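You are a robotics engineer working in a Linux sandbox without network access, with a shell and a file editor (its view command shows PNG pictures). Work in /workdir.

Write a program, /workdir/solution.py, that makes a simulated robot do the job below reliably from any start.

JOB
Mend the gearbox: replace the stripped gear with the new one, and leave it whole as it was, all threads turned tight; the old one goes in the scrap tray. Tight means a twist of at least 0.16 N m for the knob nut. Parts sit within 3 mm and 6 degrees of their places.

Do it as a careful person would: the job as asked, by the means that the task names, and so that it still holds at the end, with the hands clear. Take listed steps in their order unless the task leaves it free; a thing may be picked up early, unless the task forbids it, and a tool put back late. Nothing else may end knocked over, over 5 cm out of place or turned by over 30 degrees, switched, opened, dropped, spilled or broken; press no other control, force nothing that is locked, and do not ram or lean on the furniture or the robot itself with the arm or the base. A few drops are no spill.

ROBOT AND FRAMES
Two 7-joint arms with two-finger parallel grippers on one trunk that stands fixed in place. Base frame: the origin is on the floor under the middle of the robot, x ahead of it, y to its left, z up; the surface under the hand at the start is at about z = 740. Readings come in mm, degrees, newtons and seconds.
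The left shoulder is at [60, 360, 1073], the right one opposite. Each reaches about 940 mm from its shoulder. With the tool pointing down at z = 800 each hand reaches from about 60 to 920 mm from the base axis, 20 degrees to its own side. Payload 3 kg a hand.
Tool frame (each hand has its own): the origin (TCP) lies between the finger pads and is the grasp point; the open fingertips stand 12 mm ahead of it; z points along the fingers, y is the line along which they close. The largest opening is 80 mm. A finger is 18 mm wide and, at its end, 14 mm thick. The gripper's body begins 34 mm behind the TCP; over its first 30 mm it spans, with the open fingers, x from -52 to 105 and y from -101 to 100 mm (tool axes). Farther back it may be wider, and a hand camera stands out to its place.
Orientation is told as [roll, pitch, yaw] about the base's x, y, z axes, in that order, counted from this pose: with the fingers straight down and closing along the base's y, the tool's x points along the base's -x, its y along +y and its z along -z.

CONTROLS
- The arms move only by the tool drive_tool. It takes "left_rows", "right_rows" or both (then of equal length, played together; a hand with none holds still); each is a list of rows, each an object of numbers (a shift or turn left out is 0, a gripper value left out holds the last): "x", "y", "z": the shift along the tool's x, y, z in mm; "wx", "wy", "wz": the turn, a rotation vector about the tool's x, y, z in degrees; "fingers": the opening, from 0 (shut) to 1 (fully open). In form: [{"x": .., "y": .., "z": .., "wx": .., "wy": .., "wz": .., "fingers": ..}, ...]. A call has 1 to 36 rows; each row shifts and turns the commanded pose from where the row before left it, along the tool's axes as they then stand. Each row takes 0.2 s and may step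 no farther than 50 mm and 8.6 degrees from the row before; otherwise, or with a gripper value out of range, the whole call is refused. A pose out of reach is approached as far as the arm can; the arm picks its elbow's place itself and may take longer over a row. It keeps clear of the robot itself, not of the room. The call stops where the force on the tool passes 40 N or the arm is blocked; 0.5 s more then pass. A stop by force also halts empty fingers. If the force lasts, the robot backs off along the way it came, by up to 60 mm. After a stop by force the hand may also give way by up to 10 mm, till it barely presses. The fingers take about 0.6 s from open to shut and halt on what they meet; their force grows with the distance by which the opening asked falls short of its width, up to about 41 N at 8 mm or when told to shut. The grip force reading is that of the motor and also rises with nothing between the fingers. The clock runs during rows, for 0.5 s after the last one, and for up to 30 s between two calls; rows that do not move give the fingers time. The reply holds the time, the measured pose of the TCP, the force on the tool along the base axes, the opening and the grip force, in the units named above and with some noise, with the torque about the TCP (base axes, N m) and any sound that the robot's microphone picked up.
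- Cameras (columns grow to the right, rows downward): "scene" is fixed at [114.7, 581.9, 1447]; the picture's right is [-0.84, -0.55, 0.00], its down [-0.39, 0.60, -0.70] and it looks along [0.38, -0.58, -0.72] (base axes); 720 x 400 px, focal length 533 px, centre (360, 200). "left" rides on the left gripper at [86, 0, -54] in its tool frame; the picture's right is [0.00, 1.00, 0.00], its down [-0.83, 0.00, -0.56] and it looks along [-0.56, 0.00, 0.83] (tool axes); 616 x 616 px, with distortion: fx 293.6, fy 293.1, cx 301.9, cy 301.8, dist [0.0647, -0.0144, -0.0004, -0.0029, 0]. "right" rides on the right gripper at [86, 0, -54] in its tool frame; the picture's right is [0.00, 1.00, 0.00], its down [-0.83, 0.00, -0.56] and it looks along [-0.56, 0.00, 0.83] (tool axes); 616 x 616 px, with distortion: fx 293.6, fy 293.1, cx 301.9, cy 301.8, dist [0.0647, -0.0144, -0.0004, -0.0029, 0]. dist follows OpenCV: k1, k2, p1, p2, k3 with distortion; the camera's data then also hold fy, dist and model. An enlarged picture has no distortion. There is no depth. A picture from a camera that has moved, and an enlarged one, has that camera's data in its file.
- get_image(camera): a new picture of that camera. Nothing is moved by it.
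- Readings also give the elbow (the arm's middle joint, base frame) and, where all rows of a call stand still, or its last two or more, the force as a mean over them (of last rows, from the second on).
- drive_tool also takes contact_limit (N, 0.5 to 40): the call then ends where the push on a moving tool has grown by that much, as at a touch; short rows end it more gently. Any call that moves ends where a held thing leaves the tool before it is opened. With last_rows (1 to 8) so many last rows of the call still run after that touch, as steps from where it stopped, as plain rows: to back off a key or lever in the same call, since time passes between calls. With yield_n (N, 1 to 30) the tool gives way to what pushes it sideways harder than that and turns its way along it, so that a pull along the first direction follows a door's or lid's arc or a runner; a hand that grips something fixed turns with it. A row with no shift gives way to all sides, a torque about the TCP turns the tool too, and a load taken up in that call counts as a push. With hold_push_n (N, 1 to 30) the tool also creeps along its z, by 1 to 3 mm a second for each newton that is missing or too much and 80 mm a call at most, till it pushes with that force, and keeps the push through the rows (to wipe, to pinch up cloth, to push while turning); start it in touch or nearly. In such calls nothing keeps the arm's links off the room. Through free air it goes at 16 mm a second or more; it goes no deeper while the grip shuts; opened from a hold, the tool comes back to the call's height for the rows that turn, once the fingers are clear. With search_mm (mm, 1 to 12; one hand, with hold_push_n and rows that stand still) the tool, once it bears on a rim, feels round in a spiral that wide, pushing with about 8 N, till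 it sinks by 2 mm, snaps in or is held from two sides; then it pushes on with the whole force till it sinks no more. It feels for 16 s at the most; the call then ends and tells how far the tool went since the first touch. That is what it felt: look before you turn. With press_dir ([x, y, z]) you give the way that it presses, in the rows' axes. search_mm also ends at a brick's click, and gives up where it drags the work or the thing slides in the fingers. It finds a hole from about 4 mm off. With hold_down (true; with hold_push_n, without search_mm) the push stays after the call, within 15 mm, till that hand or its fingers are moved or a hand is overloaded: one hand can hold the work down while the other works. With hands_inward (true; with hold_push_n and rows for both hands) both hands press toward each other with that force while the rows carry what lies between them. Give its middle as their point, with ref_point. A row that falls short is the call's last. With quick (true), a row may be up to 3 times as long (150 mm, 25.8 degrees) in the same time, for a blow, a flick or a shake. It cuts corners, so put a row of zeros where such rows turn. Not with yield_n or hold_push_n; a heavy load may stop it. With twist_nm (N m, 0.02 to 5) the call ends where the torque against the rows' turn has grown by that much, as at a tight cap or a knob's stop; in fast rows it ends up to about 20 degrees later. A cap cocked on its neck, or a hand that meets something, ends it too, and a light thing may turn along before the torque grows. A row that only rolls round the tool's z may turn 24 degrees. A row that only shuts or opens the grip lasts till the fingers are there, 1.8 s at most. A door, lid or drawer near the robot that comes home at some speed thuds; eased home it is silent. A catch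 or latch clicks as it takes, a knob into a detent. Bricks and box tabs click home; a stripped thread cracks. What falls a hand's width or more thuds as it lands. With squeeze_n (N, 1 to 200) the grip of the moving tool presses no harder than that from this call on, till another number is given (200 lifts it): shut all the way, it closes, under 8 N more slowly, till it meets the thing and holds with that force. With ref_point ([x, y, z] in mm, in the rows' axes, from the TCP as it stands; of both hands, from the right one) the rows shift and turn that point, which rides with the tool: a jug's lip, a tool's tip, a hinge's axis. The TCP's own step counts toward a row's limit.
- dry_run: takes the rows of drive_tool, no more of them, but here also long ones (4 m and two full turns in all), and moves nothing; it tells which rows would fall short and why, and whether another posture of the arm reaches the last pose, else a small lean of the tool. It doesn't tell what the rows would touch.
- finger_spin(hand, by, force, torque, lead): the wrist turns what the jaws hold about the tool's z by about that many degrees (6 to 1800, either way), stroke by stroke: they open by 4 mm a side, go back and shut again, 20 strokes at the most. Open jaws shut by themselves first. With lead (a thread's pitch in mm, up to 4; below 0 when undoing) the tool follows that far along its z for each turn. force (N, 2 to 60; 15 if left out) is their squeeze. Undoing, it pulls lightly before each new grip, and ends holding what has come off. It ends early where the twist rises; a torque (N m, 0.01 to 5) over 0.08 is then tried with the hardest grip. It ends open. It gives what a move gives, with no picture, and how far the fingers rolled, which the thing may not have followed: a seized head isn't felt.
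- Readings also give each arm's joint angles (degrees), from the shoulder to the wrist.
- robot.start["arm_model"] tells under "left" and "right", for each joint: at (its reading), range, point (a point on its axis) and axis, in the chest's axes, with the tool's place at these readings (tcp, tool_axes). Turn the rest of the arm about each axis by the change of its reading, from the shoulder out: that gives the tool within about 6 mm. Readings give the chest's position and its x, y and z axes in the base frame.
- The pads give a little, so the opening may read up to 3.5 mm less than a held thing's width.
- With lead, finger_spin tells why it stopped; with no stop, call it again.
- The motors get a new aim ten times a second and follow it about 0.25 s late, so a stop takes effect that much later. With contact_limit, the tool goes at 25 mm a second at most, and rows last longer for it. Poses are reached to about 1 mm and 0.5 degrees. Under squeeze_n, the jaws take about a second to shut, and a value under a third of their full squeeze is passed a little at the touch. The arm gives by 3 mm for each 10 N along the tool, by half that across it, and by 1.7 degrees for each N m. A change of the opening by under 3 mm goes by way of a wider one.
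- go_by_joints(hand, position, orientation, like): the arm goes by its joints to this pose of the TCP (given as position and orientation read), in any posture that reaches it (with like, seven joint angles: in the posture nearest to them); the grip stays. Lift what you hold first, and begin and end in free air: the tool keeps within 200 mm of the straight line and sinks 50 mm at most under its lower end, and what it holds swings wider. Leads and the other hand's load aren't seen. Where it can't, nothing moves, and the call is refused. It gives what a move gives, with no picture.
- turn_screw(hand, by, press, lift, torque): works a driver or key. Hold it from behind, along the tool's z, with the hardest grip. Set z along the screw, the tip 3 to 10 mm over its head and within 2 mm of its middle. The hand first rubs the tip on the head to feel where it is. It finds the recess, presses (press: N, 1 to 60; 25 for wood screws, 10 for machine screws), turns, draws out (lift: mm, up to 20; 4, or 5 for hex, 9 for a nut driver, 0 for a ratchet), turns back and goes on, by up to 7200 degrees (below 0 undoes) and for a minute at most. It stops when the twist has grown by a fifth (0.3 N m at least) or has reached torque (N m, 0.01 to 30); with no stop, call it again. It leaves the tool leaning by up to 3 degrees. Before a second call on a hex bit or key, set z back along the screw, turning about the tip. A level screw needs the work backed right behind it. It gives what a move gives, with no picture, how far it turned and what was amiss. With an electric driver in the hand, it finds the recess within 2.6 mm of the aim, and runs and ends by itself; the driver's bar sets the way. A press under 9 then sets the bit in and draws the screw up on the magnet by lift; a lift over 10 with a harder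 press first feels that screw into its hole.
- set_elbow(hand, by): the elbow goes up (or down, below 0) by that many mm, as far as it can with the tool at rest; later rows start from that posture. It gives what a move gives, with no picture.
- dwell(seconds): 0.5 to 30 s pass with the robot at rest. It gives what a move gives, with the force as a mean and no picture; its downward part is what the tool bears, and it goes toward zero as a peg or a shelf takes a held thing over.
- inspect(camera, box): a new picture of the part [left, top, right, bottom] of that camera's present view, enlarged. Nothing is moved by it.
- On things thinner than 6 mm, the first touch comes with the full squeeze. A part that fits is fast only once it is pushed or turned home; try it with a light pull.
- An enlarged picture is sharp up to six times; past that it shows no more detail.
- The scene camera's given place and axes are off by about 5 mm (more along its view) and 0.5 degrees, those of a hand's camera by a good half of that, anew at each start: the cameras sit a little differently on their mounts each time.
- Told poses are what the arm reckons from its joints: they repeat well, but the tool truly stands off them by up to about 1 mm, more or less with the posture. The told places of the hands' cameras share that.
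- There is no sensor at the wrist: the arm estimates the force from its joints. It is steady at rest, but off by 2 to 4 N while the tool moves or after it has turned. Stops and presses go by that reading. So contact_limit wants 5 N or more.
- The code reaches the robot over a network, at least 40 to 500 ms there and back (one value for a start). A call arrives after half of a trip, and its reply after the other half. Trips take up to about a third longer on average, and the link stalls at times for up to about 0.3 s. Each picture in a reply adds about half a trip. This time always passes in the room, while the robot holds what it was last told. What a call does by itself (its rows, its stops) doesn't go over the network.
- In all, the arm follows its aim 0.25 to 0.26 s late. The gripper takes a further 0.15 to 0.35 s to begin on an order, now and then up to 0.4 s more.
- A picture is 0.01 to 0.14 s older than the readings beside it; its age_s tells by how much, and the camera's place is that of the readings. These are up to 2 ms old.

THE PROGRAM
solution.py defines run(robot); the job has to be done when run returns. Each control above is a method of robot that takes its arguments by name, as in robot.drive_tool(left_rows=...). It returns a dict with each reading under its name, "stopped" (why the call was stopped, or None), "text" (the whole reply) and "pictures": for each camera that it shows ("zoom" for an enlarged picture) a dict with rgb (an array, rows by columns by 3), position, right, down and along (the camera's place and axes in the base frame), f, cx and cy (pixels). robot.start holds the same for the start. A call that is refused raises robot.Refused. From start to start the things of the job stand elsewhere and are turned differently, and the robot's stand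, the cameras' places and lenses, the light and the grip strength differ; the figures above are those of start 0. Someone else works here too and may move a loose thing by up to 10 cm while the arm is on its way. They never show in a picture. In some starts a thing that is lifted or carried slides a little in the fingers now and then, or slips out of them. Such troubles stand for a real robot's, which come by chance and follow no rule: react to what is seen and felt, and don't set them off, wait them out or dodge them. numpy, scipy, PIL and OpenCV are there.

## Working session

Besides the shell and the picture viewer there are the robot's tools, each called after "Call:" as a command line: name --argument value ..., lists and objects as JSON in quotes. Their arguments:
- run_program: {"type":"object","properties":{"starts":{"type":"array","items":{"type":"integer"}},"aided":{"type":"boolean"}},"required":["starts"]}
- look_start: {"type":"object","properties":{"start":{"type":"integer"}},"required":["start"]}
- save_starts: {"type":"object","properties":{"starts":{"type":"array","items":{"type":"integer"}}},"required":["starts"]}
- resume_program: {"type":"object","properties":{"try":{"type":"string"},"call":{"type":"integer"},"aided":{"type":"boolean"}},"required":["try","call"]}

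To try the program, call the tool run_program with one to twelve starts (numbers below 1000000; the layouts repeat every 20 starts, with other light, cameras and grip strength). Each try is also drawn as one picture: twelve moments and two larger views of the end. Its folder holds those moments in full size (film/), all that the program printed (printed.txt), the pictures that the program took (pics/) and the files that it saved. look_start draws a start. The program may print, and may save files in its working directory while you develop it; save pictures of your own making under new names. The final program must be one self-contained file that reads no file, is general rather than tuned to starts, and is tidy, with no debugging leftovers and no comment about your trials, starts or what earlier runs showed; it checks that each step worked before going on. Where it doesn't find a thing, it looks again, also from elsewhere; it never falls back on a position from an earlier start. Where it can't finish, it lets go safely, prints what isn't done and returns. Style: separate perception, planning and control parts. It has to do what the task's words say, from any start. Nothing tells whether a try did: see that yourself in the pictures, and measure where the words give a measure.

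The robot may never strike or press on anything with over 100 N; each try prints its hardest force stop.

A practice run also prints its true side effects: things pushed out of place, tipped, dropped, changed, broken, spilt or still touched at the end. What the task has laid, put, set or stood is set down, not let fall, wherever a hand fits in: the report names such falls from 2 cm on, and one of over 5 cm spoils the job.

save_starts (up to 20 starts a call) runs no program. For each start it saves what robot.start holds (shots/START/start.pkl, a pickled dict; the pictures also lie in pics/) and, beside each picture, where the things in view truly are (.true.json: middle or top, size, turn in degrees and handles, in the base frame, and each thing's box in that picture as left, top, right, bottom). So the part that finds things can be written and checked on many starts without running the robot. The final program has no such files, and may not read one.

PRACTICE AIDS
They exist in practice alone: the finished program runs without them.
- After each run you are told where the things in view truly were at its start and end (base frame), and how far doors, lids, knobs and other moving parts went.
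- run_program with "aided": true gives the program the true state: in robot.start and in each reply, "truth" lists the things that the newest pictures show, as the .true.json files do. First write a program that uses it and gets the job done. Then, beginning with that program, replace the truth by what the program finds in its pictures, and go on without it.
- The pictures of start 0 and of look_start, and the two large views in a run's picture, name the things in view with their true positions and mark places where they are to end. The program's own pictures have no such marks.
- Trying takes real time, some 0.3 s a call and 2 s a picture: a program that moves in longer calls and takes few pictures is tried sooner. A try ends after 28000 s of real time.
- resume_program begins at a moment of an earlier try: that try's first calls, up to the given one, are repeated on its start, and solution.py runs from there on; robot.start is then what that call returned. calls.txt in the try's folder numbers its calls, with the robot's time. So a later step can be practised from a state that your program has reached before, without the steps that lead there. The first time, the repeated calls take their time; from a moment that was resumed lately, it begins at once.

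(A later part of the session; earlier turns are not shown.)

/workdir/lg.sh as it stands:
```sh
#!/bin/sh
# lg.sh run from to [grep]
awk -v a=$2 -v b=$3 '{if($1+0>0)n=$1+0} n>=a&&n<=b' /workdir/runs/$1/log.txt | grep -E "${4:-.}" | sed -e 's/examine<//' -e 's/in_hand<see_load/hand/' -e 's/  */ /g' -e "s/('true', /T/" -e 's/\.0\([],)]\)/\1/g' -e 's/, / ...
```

View /workdir/runs/025_start42/film.png

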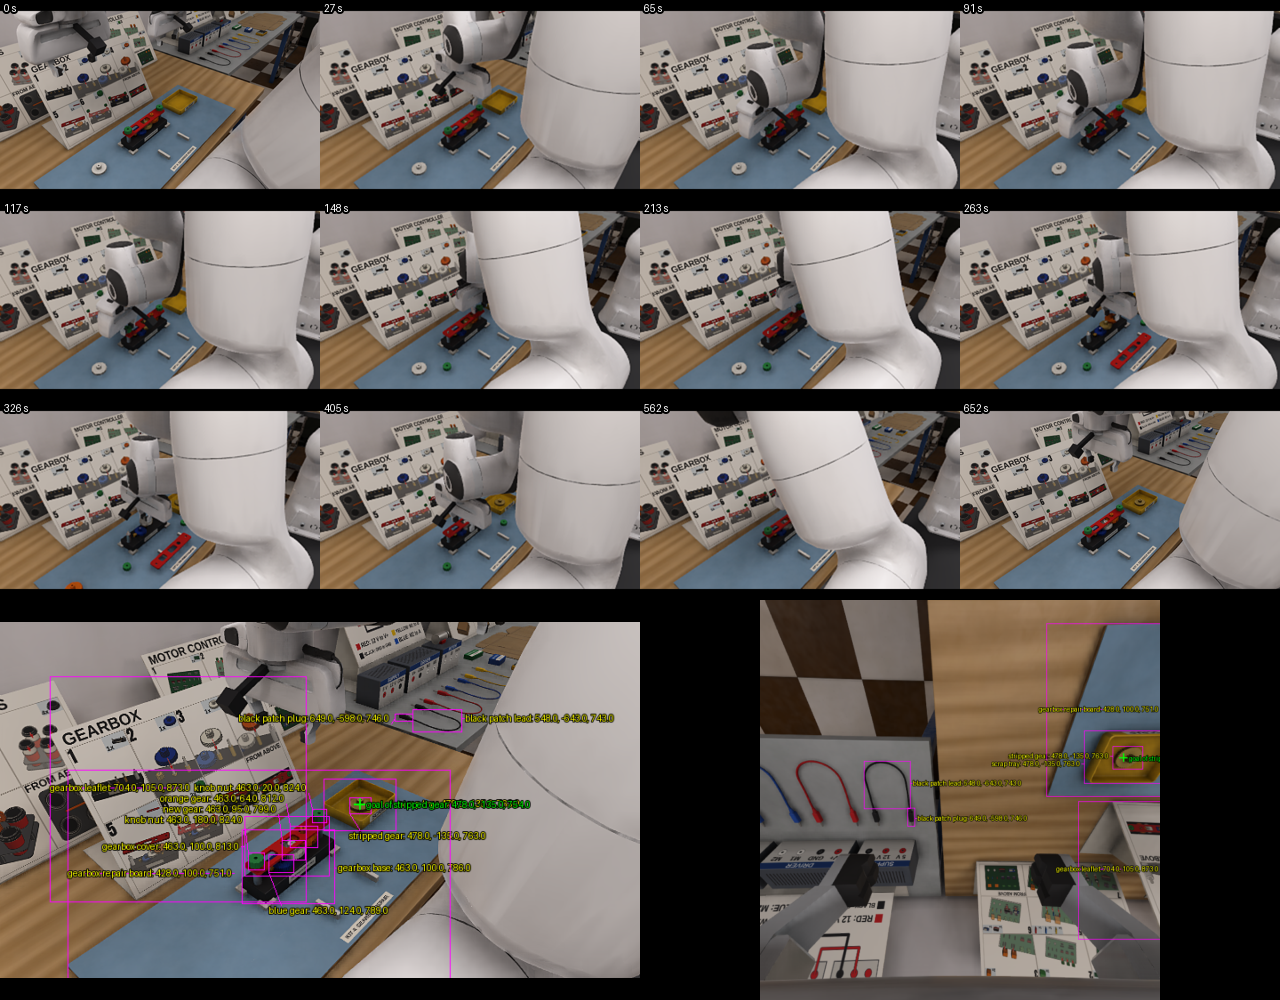

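```bash
cd /workdir; W=135 ./lg.sh 025_start47 206 262 "PIN|push_home|CAL"; grep CAL runs/025_start47/log.txt | cut -c1-220; echo; W=135 ./lg.sh 025_start46 0 500 "COVER.*s0\.[0-5]"; W=135 ./lg.sh 025_start46 455 479 
```

```text
211 PIN [461.63 193.77 787.67] off [-0.16 -0.64 -1.38] [0.85,0.5]
238 feel_to<_push_home<fit [462.2,194,833.4] [0.6,-14.7,-90.1] F [-0.2,1.2,0.1] Tz 0.02 w 11.8 g 33.7 STOP row 2 : the force on the too
239 FIT hand<_push_home NEW_GEAR [461.96,193.05,808.61] y-20.4 t0.6 s0.73
240 _push_home<fit<persist [462.1,194.2,830.3] [0.6,-14.4,-90.2] F [-0.6,1.2,-1.4] Tz 0.21 w 11.8 g 34.5 
241 FIT hand<_push_home NEW_GEAR [461.96,193.56,805.4] y-20.4 t0.1 s0.73
242 feel_to<_push_home<fit [462.2,193.9,813.7] [0.6,-14.4,-90.2] F [1.4,-0.3,0.8] Tz -0.13 w 11.8 g 33.7 STOP row 9 : the force on the 
243 FIT hand<_push_home NEW_GEAR [461.83,193.46,789.14] y-20.2 t0.1 s0.57
243 FIT hand<_push_home NEW_GEAR [461.83,193.46,789.14] y-20.2 t0.1 s0.57 cpu2.2
244 _push_home<fit<persist [462.3,193.9,813.7] [0.6,-14.4,-90.5] F [-0.6,-1.5,2.4] Tz -0.15 w 11.8 g 33.9 
245 FIT hand<_push_home NEW_GEAR [461.93,193.52,789.08] y-20.3 t0.1 s0.60
245 FIT hand<_push_home NEW_GEAR [461.93,193.52,789.08] y-20.3 t0.1 s0.60 cpu2.4
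246 feel_to<_push_home<fit [462.2,193.8,813.7] [0.6,-14.4,-90.4] F [-0.6,-0.1,0.2] Tz 0.04 w 11.8 g 33.8 STOP row 1 : the force on the 
247 FIT hand<_push_home NEW_GEAR [461.84,193.45,789.04] y-20.2 t0.1 s0.59
247 FIT hand<_push_home NEW_GEAR [461.84,193.45,789.04] y-20.2 t0.1 s0.59 cpu2.5
248 _push_home<fit<persist [462.4,194,813.7] [0.6,-14.5,-90.2] F [0.3,1.7,3.2] Tz 0.12 w 11.8 g 34.4 
249 FIT hand<_push_home NEW_GEAR [461.97,193.61,788.85] y-20.0 t0.0 s0.58
249 FIT hand<_push_home NEW_GEAR [461.97,193.61,788.85] y-20.0 t0.0 s0.58 cpu2.6
260 feel_to<_push_home<fit [462.1,194.1,813.8] [0.5,-14.5,-90.2] F [-0.7,1.2,-1.2] Tz 0.04 w 11.8 g 34.1 STOP row 11 : the force on the
261 FIT hand<_push_home NEW_GEAR [462.02,193.52,789.11] y-19.7 t0.1 s0.57
261 FIT hand<_push_home NEW_GEAR [462.02,193.52,789.11] y-19.7 t0.1 s0.57 cpu2.7
262 _push_home<fit<persist [462.1,194.4,813.8] [0.6,-14.6,-90.4] F [3.4,2.4,2.7] Tz -0.15 w 11.8 g 33.9 
  CAL 10 [[461.77658588718555, 279.31541555958387, 831.0530641169794], [461.80233512174556, 119.49609022315978, 831.0467243465231]] [-1.69  1.77  3.76] [0.48 0.06 0.01] gains [1.15 1.19 1.25]

153 FIT hand<_lift COVER [463.59,98.4,832.87] y-89.1 t4.8 s0.37
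455 FIT see<_aim_at NUT [461.44,17.76,815.37] y-51.4 t0.0 s0.86
456 roll<_tighten<screw_on [461.3,18,831.3] [0,0.2,4.4] F [-0.3,0.5,0.6] Tz -0.05 w 25.0 g 35.0 STOP row 3 : the torque grew by the amo
457 twist_and_release<_tighten<screw_on [461.3,18.1,831.3] [-0.1,0.2,-1.1] F [-0.5,-0.3,0.2] Tz 0.36 w 25.0 g 35.3 
458 _set_fingers<open<twist_and_release [461.3,18.1,831.3] [-0.1,0.2,-1.3] F [0.5,-0.8,0.3] Tz 0.13 w 36.2 g 0.0 
459 roll<_tighten<screw_on [461.5,18.3,831.3] [-0.1,0.2,4.8] F [-1.3,0.7,-0.8] Tz 0.04 w 36.2 g 0.1 
460 FIT see<_aim_at NUT [461.5,17.88,815.49] y-57.3 t0.0 s0.87
461 roll<_tighten<screw_on [461.6,18.2,831.7] [0.1,0,175.1] F [-4.7,3.4,5.2] Tz 0.79 w 25.3 g 34.3 
462 twist_and_release<_tighten<screw_on [461.5,18.2,831.7] [0.1,0.1,169] F [-3.8,3.3,2.4] Tz 0.75 w 25.0 g 35.4 
463 _set_fingers<open<twist_and_release [461.4,18.2,831.7] [0.1,0.1,168.9] F [-3,2.5,2.2] Tz 0.62 w 35.8 g 0.0 
464 roll<_tighten<screw_on [460.7,17.5,831.8] [-0.2,0.1,5.5] F [-1.2,-0.9,0.1] Tz -0.02 w 35.8 g 0.0 
465 FIT see<_aim_at NUT [461.25,17.85,815.35] y-69.1 t0.0 s0.86
466 roll<_tighten<screw_on [461.5,18,830.2] [0.1,-0.1,4.2] F [1.7,0.7,1.1] Tz -0.16 w 25.0 g 34.7 STOP row 3 : the torque grew by the a
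467 twist_and_release<_tighten<screw_on [461.9,18.1,830.2] [-0.1,-0.2,-1] F [-0.8,0.2,-0.4] Tz 0.14 w 25.3 g 34.7 
468 _set_fingers<open<twist_and_release [461.9,18,830.2] [0.4,0,-1.6] F [-0.3,0.5,0] Tz -0.07 w 36.2 g 0.1 
469 roll<_tighten<screw_on [461.9,17.9,830.2] [0.4,0,4.9] F [0.5,0.9,-0.5] Tz 0.03 w 36.2 g 0.0 
470 FIT see<_aim_at NUT [461.34,18.05,815.46] y-69.3 t0.0 s0.85
471 roll<_tighten<screw_on [461.6,18.2,831.6] [0.1,0.2,175.5] F [-0.4,1.8,1.9] Tz 0.85 w 25.3 g 35.1 
472 twist_and_release<_tighten<screw_on [461.4,18.3,831.7] [0.1,0.2,169.1] F [-2.1,2.5,2] Tz 0.75 w 25.3 g 34.5 
473 _set_fingers<open<twist_and_release [461.4,18.3,831.7] [0,0.3,168.9] F [-0.9,0.7,1.6] Tz 0.63 w 36.2 g 0.1 
474 roll<_tighten<screw_on [461.7,18.3,831.3] [-0.4,-0.3,5.5] F [0.9,-1.1,0.6] Tz -0.09 w 36.2 g 0.0 
475 FIT see<_aim_at NUT [461.33,17.94,815.59] y-71.1 t0.0 s0.87
476 roll<_tighten<screw_on [460.9,18,831.3] [0.1,0.2,4.5] F [-1.1,1.5,-1] Tz -0.02 w 25.0 g 34.9 STOP row 3 : the torque grew by the am
477 twist_and_release<_tighten<screw_on [461.1,18.2,831.3] [0,0.1,-0.8] F [0.3,-0.3,-2.1] Tz 0.41 w 25.3 g 34.8 
478 _set_fingers<open<twist_and_release [461.1,18.2,831.3] [0,0.1,-1.6] F [-1.7,0.2,-0.6] Tz 0.05 w 36.2 g 0.0 
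479 FIT see<_tighten NUT [461.44,18.16,815.34] y-71.4 t0.0 s0.87
PRINT knob nut: tight at 0.36 N m
```

```bash
cd /workdir; ls; wc -l src/*.py; cat build.sh; cat src/00_head.py src/10_geometry.py src/20_kit.py
```

```text
build.sh
dev
f.sh
lg.sh
mont.py
pics
pk.py
runs
shots
solution.py
src
start0
summ.py
   30 src/00_head.py
  221 src/10_geometry.py
  152 src/20_kit.py
  204 src/30_fit.py
  265 src/40_eye.py
  325 src/50_plan.py
  125 src/60_arm.py
  540 src/70_job.py
 1862 total
#!/bin/sh
# build.sh [extra files]: concatenates src (and extras) into solution.py
cd /workdir; cat src/*.py "$@" > solution.py; python -c "
import os,time;os.chdir('/tmp');t=time.time();exec(open('/workdir/solution.py').read());print('ok',round(time.time()-t,1))"; wc -l solution.py
"""Mend the gearbox: change the stripped gear for the new one and close it again.

The left arm does the work. It finds the things with its hand camera, takes off the knob
nuts, the cover and the orange gear, lays the stripped gear in the scrap tray, fits the new
gear and builds the rest up again.

The file runs from the bottom layer up: geometry, the kit's shapes, perception, planning,
control, and the job's steps.
"""

from copy import copy
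from dataclasses import dataclass

import cv2
import numpy as np
from numpy.linalg import inv, norm
from scipy import ndimage
from scipy.optimize import least_squares
from scipy.spatial import cKDTree
from scipy.spatial.transform import Rotation


class Trouble(Exception):
    """A step did not work, and the job cannot go on."""


class Mishap(Exception):
    """A part has slipped or is not where it should be; its step can be tried again."""


# ======================================================================================
# Geometry: poses are 4 x 4 matrices, lengths in mm, angles in degrees
# ======================================================================================

UP = np.array([0.0, 0.0, 1.0])
EASY_YAW = -90.0              # the hand's yaw in the middle of the wrist's range


def unit(vector):
    return vector / (norm(vector) + 1e-12)


def pose(position=(0, 0, 0), rotation=None):
    result = np.eye(4)
    result[:3, 3] = position
    if rotation is not None:
        result[:3, :3] = rotation
    return result


def turn(x=0.0, y=0.0, z=0.0):
    """The rotation matrix of a rotation vector."""
    return Rotation.from_rotvec([x, y, z], degrees=True).as_matrix()


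def swing(start, end):
    """The least rotation that turns one direction into another."""
    hinge = np.cross(start, end)
    return turn(*unit(hinge) * np.degrees(np.arctan2(norm(hinge), start @ end)))


def turn_between(start, end):
    """The rotation vector that leads from one pose to another, in the first one's axes."""
    return Rotation.from_matrix(start[:3, :3].T @ end[:3, :3]).as_rotvec(degrees=True)


def level_pose(position, yaw=0.0):
    return pose(position, turn(z=yaw))


def hand_pose(position, yaw, lean=0.0):
    """The fingers point down; a positive lean raises the camera's side of the hand."""
    return pose(position, turn(z=yaw) @ turn(y=lean) @ np.diag([-1.0, 1.0, -1.0]))


def shifted(frame, shift):
    return pose(frame[:3, 3] + shift, frame[:3, :3])


def at_height(frame, height):
    return shifted(frame, UP * (height - frame[2, 3]))


def turned(frame, rotation, pivot=None):
    """The pose after a rotation, given in base axes, about a pivot (by default its origin)."""
    pivot = frame[:3, 3] if pivot is None else pivot
    return pose(pivot + rotation @ (frame[:3, 3] - pivot), rotation @ frame[:3, :3])


def apply(frame, points):
    return np.asarray(points, float) @ frame[:3, :3].T + frame[:3, 3]


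def wrap(angle, period=360.0):
    return (angle + period / 2) % period - period / 2


def yaw_of(frame):
    return np.degrees(np.arctan2(frame[1, 0], frame[0, 0]))


def hand_yaw(frame):
    """The hand's yaw, counted so that the wrist never has to pass its stop."""
    return EASY_YAW + wrap(np.degrees(np.arctan2(-frame[0, 1], frame[1, 1])) - EASY_YAW)


def tilt_of(frame):
    return np.degrees(np.arccos(np.clip(frame[2, 2], -1, 1)))


def unspun(frame):
    """The pose with the same origin and z axis that is not turned about that axis."""
    return pose(frame[:3, 3], swing(UP, frame[:3, 2]))


def distance(a, b):
    return norm(a[:3, 3] - b[:3, 3])


def flat_distance(a, b):
    return norm(a[:2, 3] - b[:2, 3])


def poses_between(start, end, step, twist):
    """Hand poses on a straight way to end, no farther apart than step (mm) and twist (degrees)."""
    yaws = hand_yaw(start), hand_yaw(end)
    first, last = turned(start, turn(z=-yaws[0])), turned(end, turn(z=-yaws[1]))
    lean = turn_between(first, last)
    count = int(max(distance(start, end) / step, (abs(yaws[1] - yaws[0]) + norm(lean)) / twist)) + 1
    return [pose(start[:3, 3] + share * (end[:3, 3] - start[:3, 3]),
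                 turn(z=yaws[0] + share * (yaws[1] - yaws[0])) @ first[:3, :3] @ turn(*share * lean))
            for share in np.arange(1, count + 1) / count]


def grid(*axes):
    return np.stack(np.meshgrid(*axes, indexing="ij"), -1).reshape(-1, len(axes))


def span(reach, step):
    count = int(round(reach / step))
    return np.arange(-count, count + 1) * step


def circle(radius, x=0.0, corners=48):
    angles = np.linspace(0, 2 * np.pi, corners, endpoint=False)
    return np.stack([x + radius * np.cos(angles), radius * np.sin(angles)], -1)


def toothed(teeth, tip, root, tip_share, foot_share):
    """A toothed outline; the shares are a tooth's widths as parts of the pitch."""
    steps = np.array([-foot_share, -tip_share, tip_share, foot_share]) / 2
    angles = (np.arange(teeth)[:, None] + steps).ravel() * 2 * np.pi / teeth
    radii = np.tile([root, tip, tip, root], teeth)
    return np.stack([radii * np.cos(angles), radii * np.sin(angles)], -1)


def rounded_box(length, width, radius, x=0.0):
    arcs = []
    for quarter, (sx, sy) in enumerate([(1, 1), (-1, 1), (-1, -1), (1, -1)]):
        angles = (quarter + np.linspace(0, 1, 6)) * np.pi / 2
        middle = [x + sx * (length / 2 - radius), sy * (width / 2 - radius)]
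        arcs.append(middle + radius * np.stack([np.cos(angles), np.sin(angles)], -1))
    return np.vstack(arcs)


class Shape:
    """A rigid part as a stack of prisms, (bottom, top, outline, holes...) each, the widest first.

    Its rims, and the flanks of its smooth barrels (bottom, top, radius), are sampled as the
    edges that a picture of it should show, and its skin as the points to keep clear of.
    """

    def __init__(self, prisms, spacing, barrels=()):
        self.height = max(prism[1] for prism in prisms)
        self.middle = UP * np.mean(prisms[0][:2])
        self.thickness = prisms[0][1] - prisms[0][0]
        self.half = np.abs(np.vstack([prism[2] for prism in prisms])).max(0)
        self.radius = self.half.max()
        self.cell = spacing / 6
        self.slices = []
        rims, walls = [], []
        for bottom, top, outline, *holes in prisms:
            self.slices.append((bottom, top, self._footprint(outline, holes)))
            walls += [self._rim(outline, z, 0, 6.0)[0] for z in np.arange(bottom + 7, top - 2, 7)]
            for loop in [outline] + [hole[::-1] for hole in holes]:
                rims += [self._rim(loop, bottom, -1, spacing), self._rim(loop, top, 1, spacing)]
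        points, tangents, outward = (np.vstack(column) for column in zip(*rims))
        probes = points + 2 * self.cell * outward
        sideways = points + 2 * self.cell * outward * [1, 1, -1]
        lengthways = points + 2 * self.cell * outward * [-1, -1, 1]
        real = ~self.contains(probes) & (self.contains(sideways) == self.contains(lengthways))
        self.points, self.tangents, self.probes = points[real], tangents[real], probes[real]
        self.flanks = np.vstack([np.empty((0, 2))] + [grid([-radius, radius], np.arange(bottom + 0.5, top, spacing))
                                                      for bottom, top, radius in barrels])
        tops = grid(span(self.half[0], 4), span(self.half[1], 4), [prism[1] for prism in prisms])
        self.faces = tops[self.contains(tops)]
        self.skin = np.vstack([self.points[::int(np.ceil(2 / spacing))], self.faces, *walls])

    def _cells(self, xy):
        return np.round((xy + self.half + 1) / self.cell).astype(np.int32)

    def _footprint(self, outline, holes):
        columns, rows = self._cells(self.half + 1) + 1
        mask = np.zeros((rows, columns), np.uint8)
        cv2.fillPoly(mask, [self._cells(outline)], 1)
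        for hole in holes:
            cv2.fillPoly(mask, [self._cells(hole)], 0)
        return mask.astype(bool)

    @staticmethod
    def _rim(loop, z, facing, spacing):
        sides = np.roll(loop, -1, 0) - loop
        lengths = norm(sides, axis=1)
        starts = np.cumsum(lengths) - lengths
        count = max(int(lengths.sum() / spacing), 32)
        marks = (np.arange(count) + 0.5) * lengths.sum() / count
        side = np.searchsorted(starts, marks) - 1
        along = sides[side] / lengths[side, None]
        xy = loop[side] + along * (marks - starts[side])[:, None]
        ones = np.ones(count)
        return (np.column_stack([xy, z * ones]), np.column_stack([along, 0 * ones]),
                np.column_stack([along[:, 1], -along[:, 0], facing * ones]))

    def edges(self, eye):
        """Points on the edges, the edges' directions there, and points just outside of them."""
        plane = np.array([unit(np.cross(UP, eye)), UP])
        beside = self.flanks + np.sign(self.flanks) * [3 * self.cell, 0]
        return (np.vstack([self.points, self.flanks @ plane]),
                np.vstack([self.tangents, np.tile(UP, (len(self.flanks), 1))]),
                np.vstack([self.probes, beside @ plane]))

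    def contains(self, points):
        cells = self._cells(np.clip(points[..., :2], -self.half - 1, self.half + 1))
        inside = np.zeros(points.shape[:-1], bool)
        for bottom, top, mask in self.slices:
            inside |= (mask[cells[..., 1], cells[..., 0]]
                       & (points[..., 2] >= bottom) & (points[..., 2] <= top))
        return inside

    def shades(self, points):
        """Which points lie under or over the part."""
        return np.any([self.contains(points * [1, 1, 0] + top * UP) for _, top, _ in self.slices], 0)

    def hides(self, points, eye):
        """Which of the points (own frame) the part hides from an eye."""
        rays = eye - points
        rays /= norm(rays, axis=1, keepdims=True)
        steps = np.geomspace(2 * self.cell, 70, 48)
        return self.contains(points[:, None] + rays[:, None] * steps[:, None]).any(1)


# ======================================================================================
# The kit and the hand: shapes, colours, and how the parts go together
# ======================================================================================

@dataclass(frozen=True)
class Colour:
    hue: float
    spread: float
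    saturation: tuple
    darkest: float

    def covers(self, hsv):
        hue, saturation, value = np.moveaxis(hsv, -1, 0)
        tinted = (np.abs(wrap(hue - self.hue)) <= self.spread) | (saturation < 0.15)
        return (tinted & (saturation >= self.saturation[0]) & (saturation <= self.saturation[1])
                & (value >= self.darkest))


RED = Colour(357, 14, (0.55, 1.0), 0.10)
ORANGE = Colour(21, 10, (0.65, 1.0), 0.15)
TAN = Colour(47, 9, (0.30, 0.70), 0.20)
YELLOW = Colour(50, 10, (0.50, 1.0), 0.15)
GREEN = Colour(125, 45, (0.30, 1.0), 0.08)
BLUE = Colour(228, 15, (0.65, 1.0), 0.10)
WHITE = Colour(45, 90, (0.0, 0.30), 0.45)
GREY = Colour(0, 180, (0.0, 0.30), 0.0)
BOARD_BLUE = Colour(208, 25, (0.18, 0.60), 0.22)
BOARD_RGB = np.array([105.0, 135.0, 160.0])     # pictures are balanced so that the board has this


@dataclass(frozen=True, eq=False)
class Kind:
    """What a sort of thing looks like, and where the fingers hold it."""

    shape: Shape
    colour: Colour
    detail: float                 # the size of its finest features
    teeth: int = 0                # of a round thing's outline
    has_pinion: bool = False
    good_score: float = 0.5       # a fit of its edges is believed from this score on
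    grip_width: float = 0.0
    grip_heights: tuple = ()      # of the fingertips over its foot, the best first
    blank: Shape = None           # its shape without the fine features


def wheel(teeth):
    """The outline of a gear of module 1."""
    return toothed(teeth, teeth / 2 + 1, teeth / 2 - 0.9, 0.25, 0.65)


def blank(*barrels):
    """A round part before its teeth are cut."""
    return Shape([(bottom, top, circle(radius), BORE) for bottom, top, radius in barrels], 2.0, barrels)


def pin(collar, radius, length, chamfer):
    """A shaft or stud with a chamfered tip; its origin is on the collar that a part rests on."""
    return Shape([(-60, 0, circle(collar)), (0, length - chamfer, circle(radius)), (0, length, circle(radius - 1))],
                 0.35, [(0, length - chamfer, radius)])


BORE = circle(2.75)
GEAR_SHAPE = Shape([(0, 8, wheel(44), BORE), (8, 19, wheel(14), BORE)], 0.5)
GEAR_BLANK = blank((0, 8, 22.3), (8, 19, 7.3))
COVER_PLATE = [(0, 5, rounded_box(184, 36, 6), circle(3.4, -80), circle(3.4, 80), circle(7, 36),
                rounded_box(27, 19, 4, -48.5), rounded_box(36, 19, 4, 2))]

NEW_GEAR = Kind(GEAR_SHAPE, WHITE, 0.6, teeth=44, has_pinion=True,
                grip_width=14, grip_heights=(9.6, 12), blank=GEAR_BLANK)
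OLD_GEAR = Kind(GEAR_SHAPE, TAN, 0.6, teeth=44, has_pinion=True, good_score=0.33,
                grip_width=14, grip_heights=(9.6, 12), blank=GEAR_BLANK)
ORANGE_GEAR = Kind(Shape([(0, 8, wheel(48), BORE), (8, 24, circle(6.05), BORE)], 0.5, [(8, 24, 6.05)]),
                   ORANGE, 0.6, teeth=48,
                   grip_width=12, grip_heights=(10, 15), blank=blank((0, 8, 24.3), (8, 24, 6.05)))
NUT = Kind(Shape([(3.95, 16, toothed(12, 13, 11.8, 0.22, 0.63), circle(3.15)),
                  (0, 3.95, circle(6.5), circle(3.15))], 0.4),
           GREEN, 0.6, teeth=12,
           grip_width=24.5, grip_heights=(2.3, 7), blank=blank((3.95, 16, 12.6), (0, 3.95, 6.5)))
COVER = Kind(Shape(COVER_PLATE, 1.0), RED, 1.2,
             grip_width=35, grip_heights=(-4, 1.2), blank=Shape(COVER_PLATE, 4.0))
BLUE_GEAR = Kind(Shape([(0, 8, circle(21)), (8, 20, circle(8))], 1.0), BLUE, 1.0)
TRAY = Kind(Shape([(0, 4, rounded_box(130, 100, 8)),
                   (4, 26, rounded_box(130, 100, 8), rounded_box(124, 94, 6))], 2.0), YELLOW, 1.5,
            good_score=0.35)
RAILS = Kind(Shape([(0, 12, rounded_box(8, 48, 0.5, x)) for x in (-55, 55)], 1.0), WHITE, 1.2,
             good_score=0.62)
HOUSING = Kind(Shape([(0, 12, rounded_box(200, 72, 1)), (0, 26, rounded_box(184, 58, 2)),
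                      (26, 42, circle(8, -50)), (26, 60, circle(2.5, 5)), (26, 66.4, circle(2.5, 36)),
                      *[(26, top, circle(radius, x)) for x in (-80, 80) for top, radius in ((61, 7), (73, 3))]],
                     2.0), GREY, 2.0)


@dataclass(frozen=True, eq=False)
class Seat:
    """A part's place in the gearbox, whose x axis runs along it from the middle of its foot."""

    pin: Shape
    places: tuple                 # of the pins that the part slides over, along x
    height: float

    def pose(self, gearbox):
        return gearbox @ pose((np.mean(self.places), 0, self.height))


MIDDLE_SEAT = Seat(pin(4.55, 2.5, 20, 1), (5,), 40)
ORANGE_SEAT = Seat(pin(4.55, 2.5, 16.4, 1), (36,), 50)
COVER_SEAT = Seat(pin(7, 3, 11.7, 1.4), (-80, 80), 61)
NUT_SEATS = [Seat(pin(3, 3, 6.7, 1.4), (x,), 66) for x in (-80, 80)]
BLUE_GEAR_PLACE = pose((-24, 0, 30))

THREAD_PITCH = 1.0
THREAD_LENGTH = 6.0
TRAY_FLOOR = 4.0
BOARD_THICKNESS = 10.0
TABLE_HEIGHT = 740.0          # roughly, as the job's description gives it
LEAFLET_LEAN = 0.34           # how far it leans back for each mm of height
LEAFLET_HEIGHT = 270.0


@dataclass(eq=False)
class Thing:
    name: str
    kind: Kind
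    seat: Seat = None
    pose: np.ndarray = None       # where it was last seen or left
    astray: bool = False          # it may not be there any more


FINGER_REACH = 13.5           # the fingertips touch what lies this far beyond the TCP
FULL_OPENING = 80.0
PALM_BOX = np.array([[-24.0, -101, -100], [24, 101, -35]])
BODY_BOXES = np.array([       # lowest and highest corner in tool axes
    [[-17, -101, -100], [17, 101, -34]],        # palm
    [[-21, -75, -100], [21, 75, -34]],
    [[-28, -60, -100], [30, 60, -41]],          # the palm's waist
    [[-52, -32, -100], [-20, 32, -45]],         # motor housing
    [[-40, -46, -100], [-20, 46, -45]],
    [[30, -27, -100], [62, 27, -62]],           # camera bracket
    [[62, -27, -100], [112, 27, -48]],          # camera
    [[-55, -55, -260], [55, 55, -100]],         # wrist
], float)


def finger_boxes(opening):
    """Boxes round the fingers, which flare outward."""
    boxes = []
    for half_width, inner, outer, back, front in ((9.5, 0, 14.5, -12, FINGER_REACH), (10.5, 3, 28, -36, -10)):
        box = np.array([[-half_width, opening / 2 + inner, back], [half_width, opening / 2 + outer, front]])
        boxes += [box, np.sort(box * [1, -1, 1], axis=0)]
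    return boxes
```

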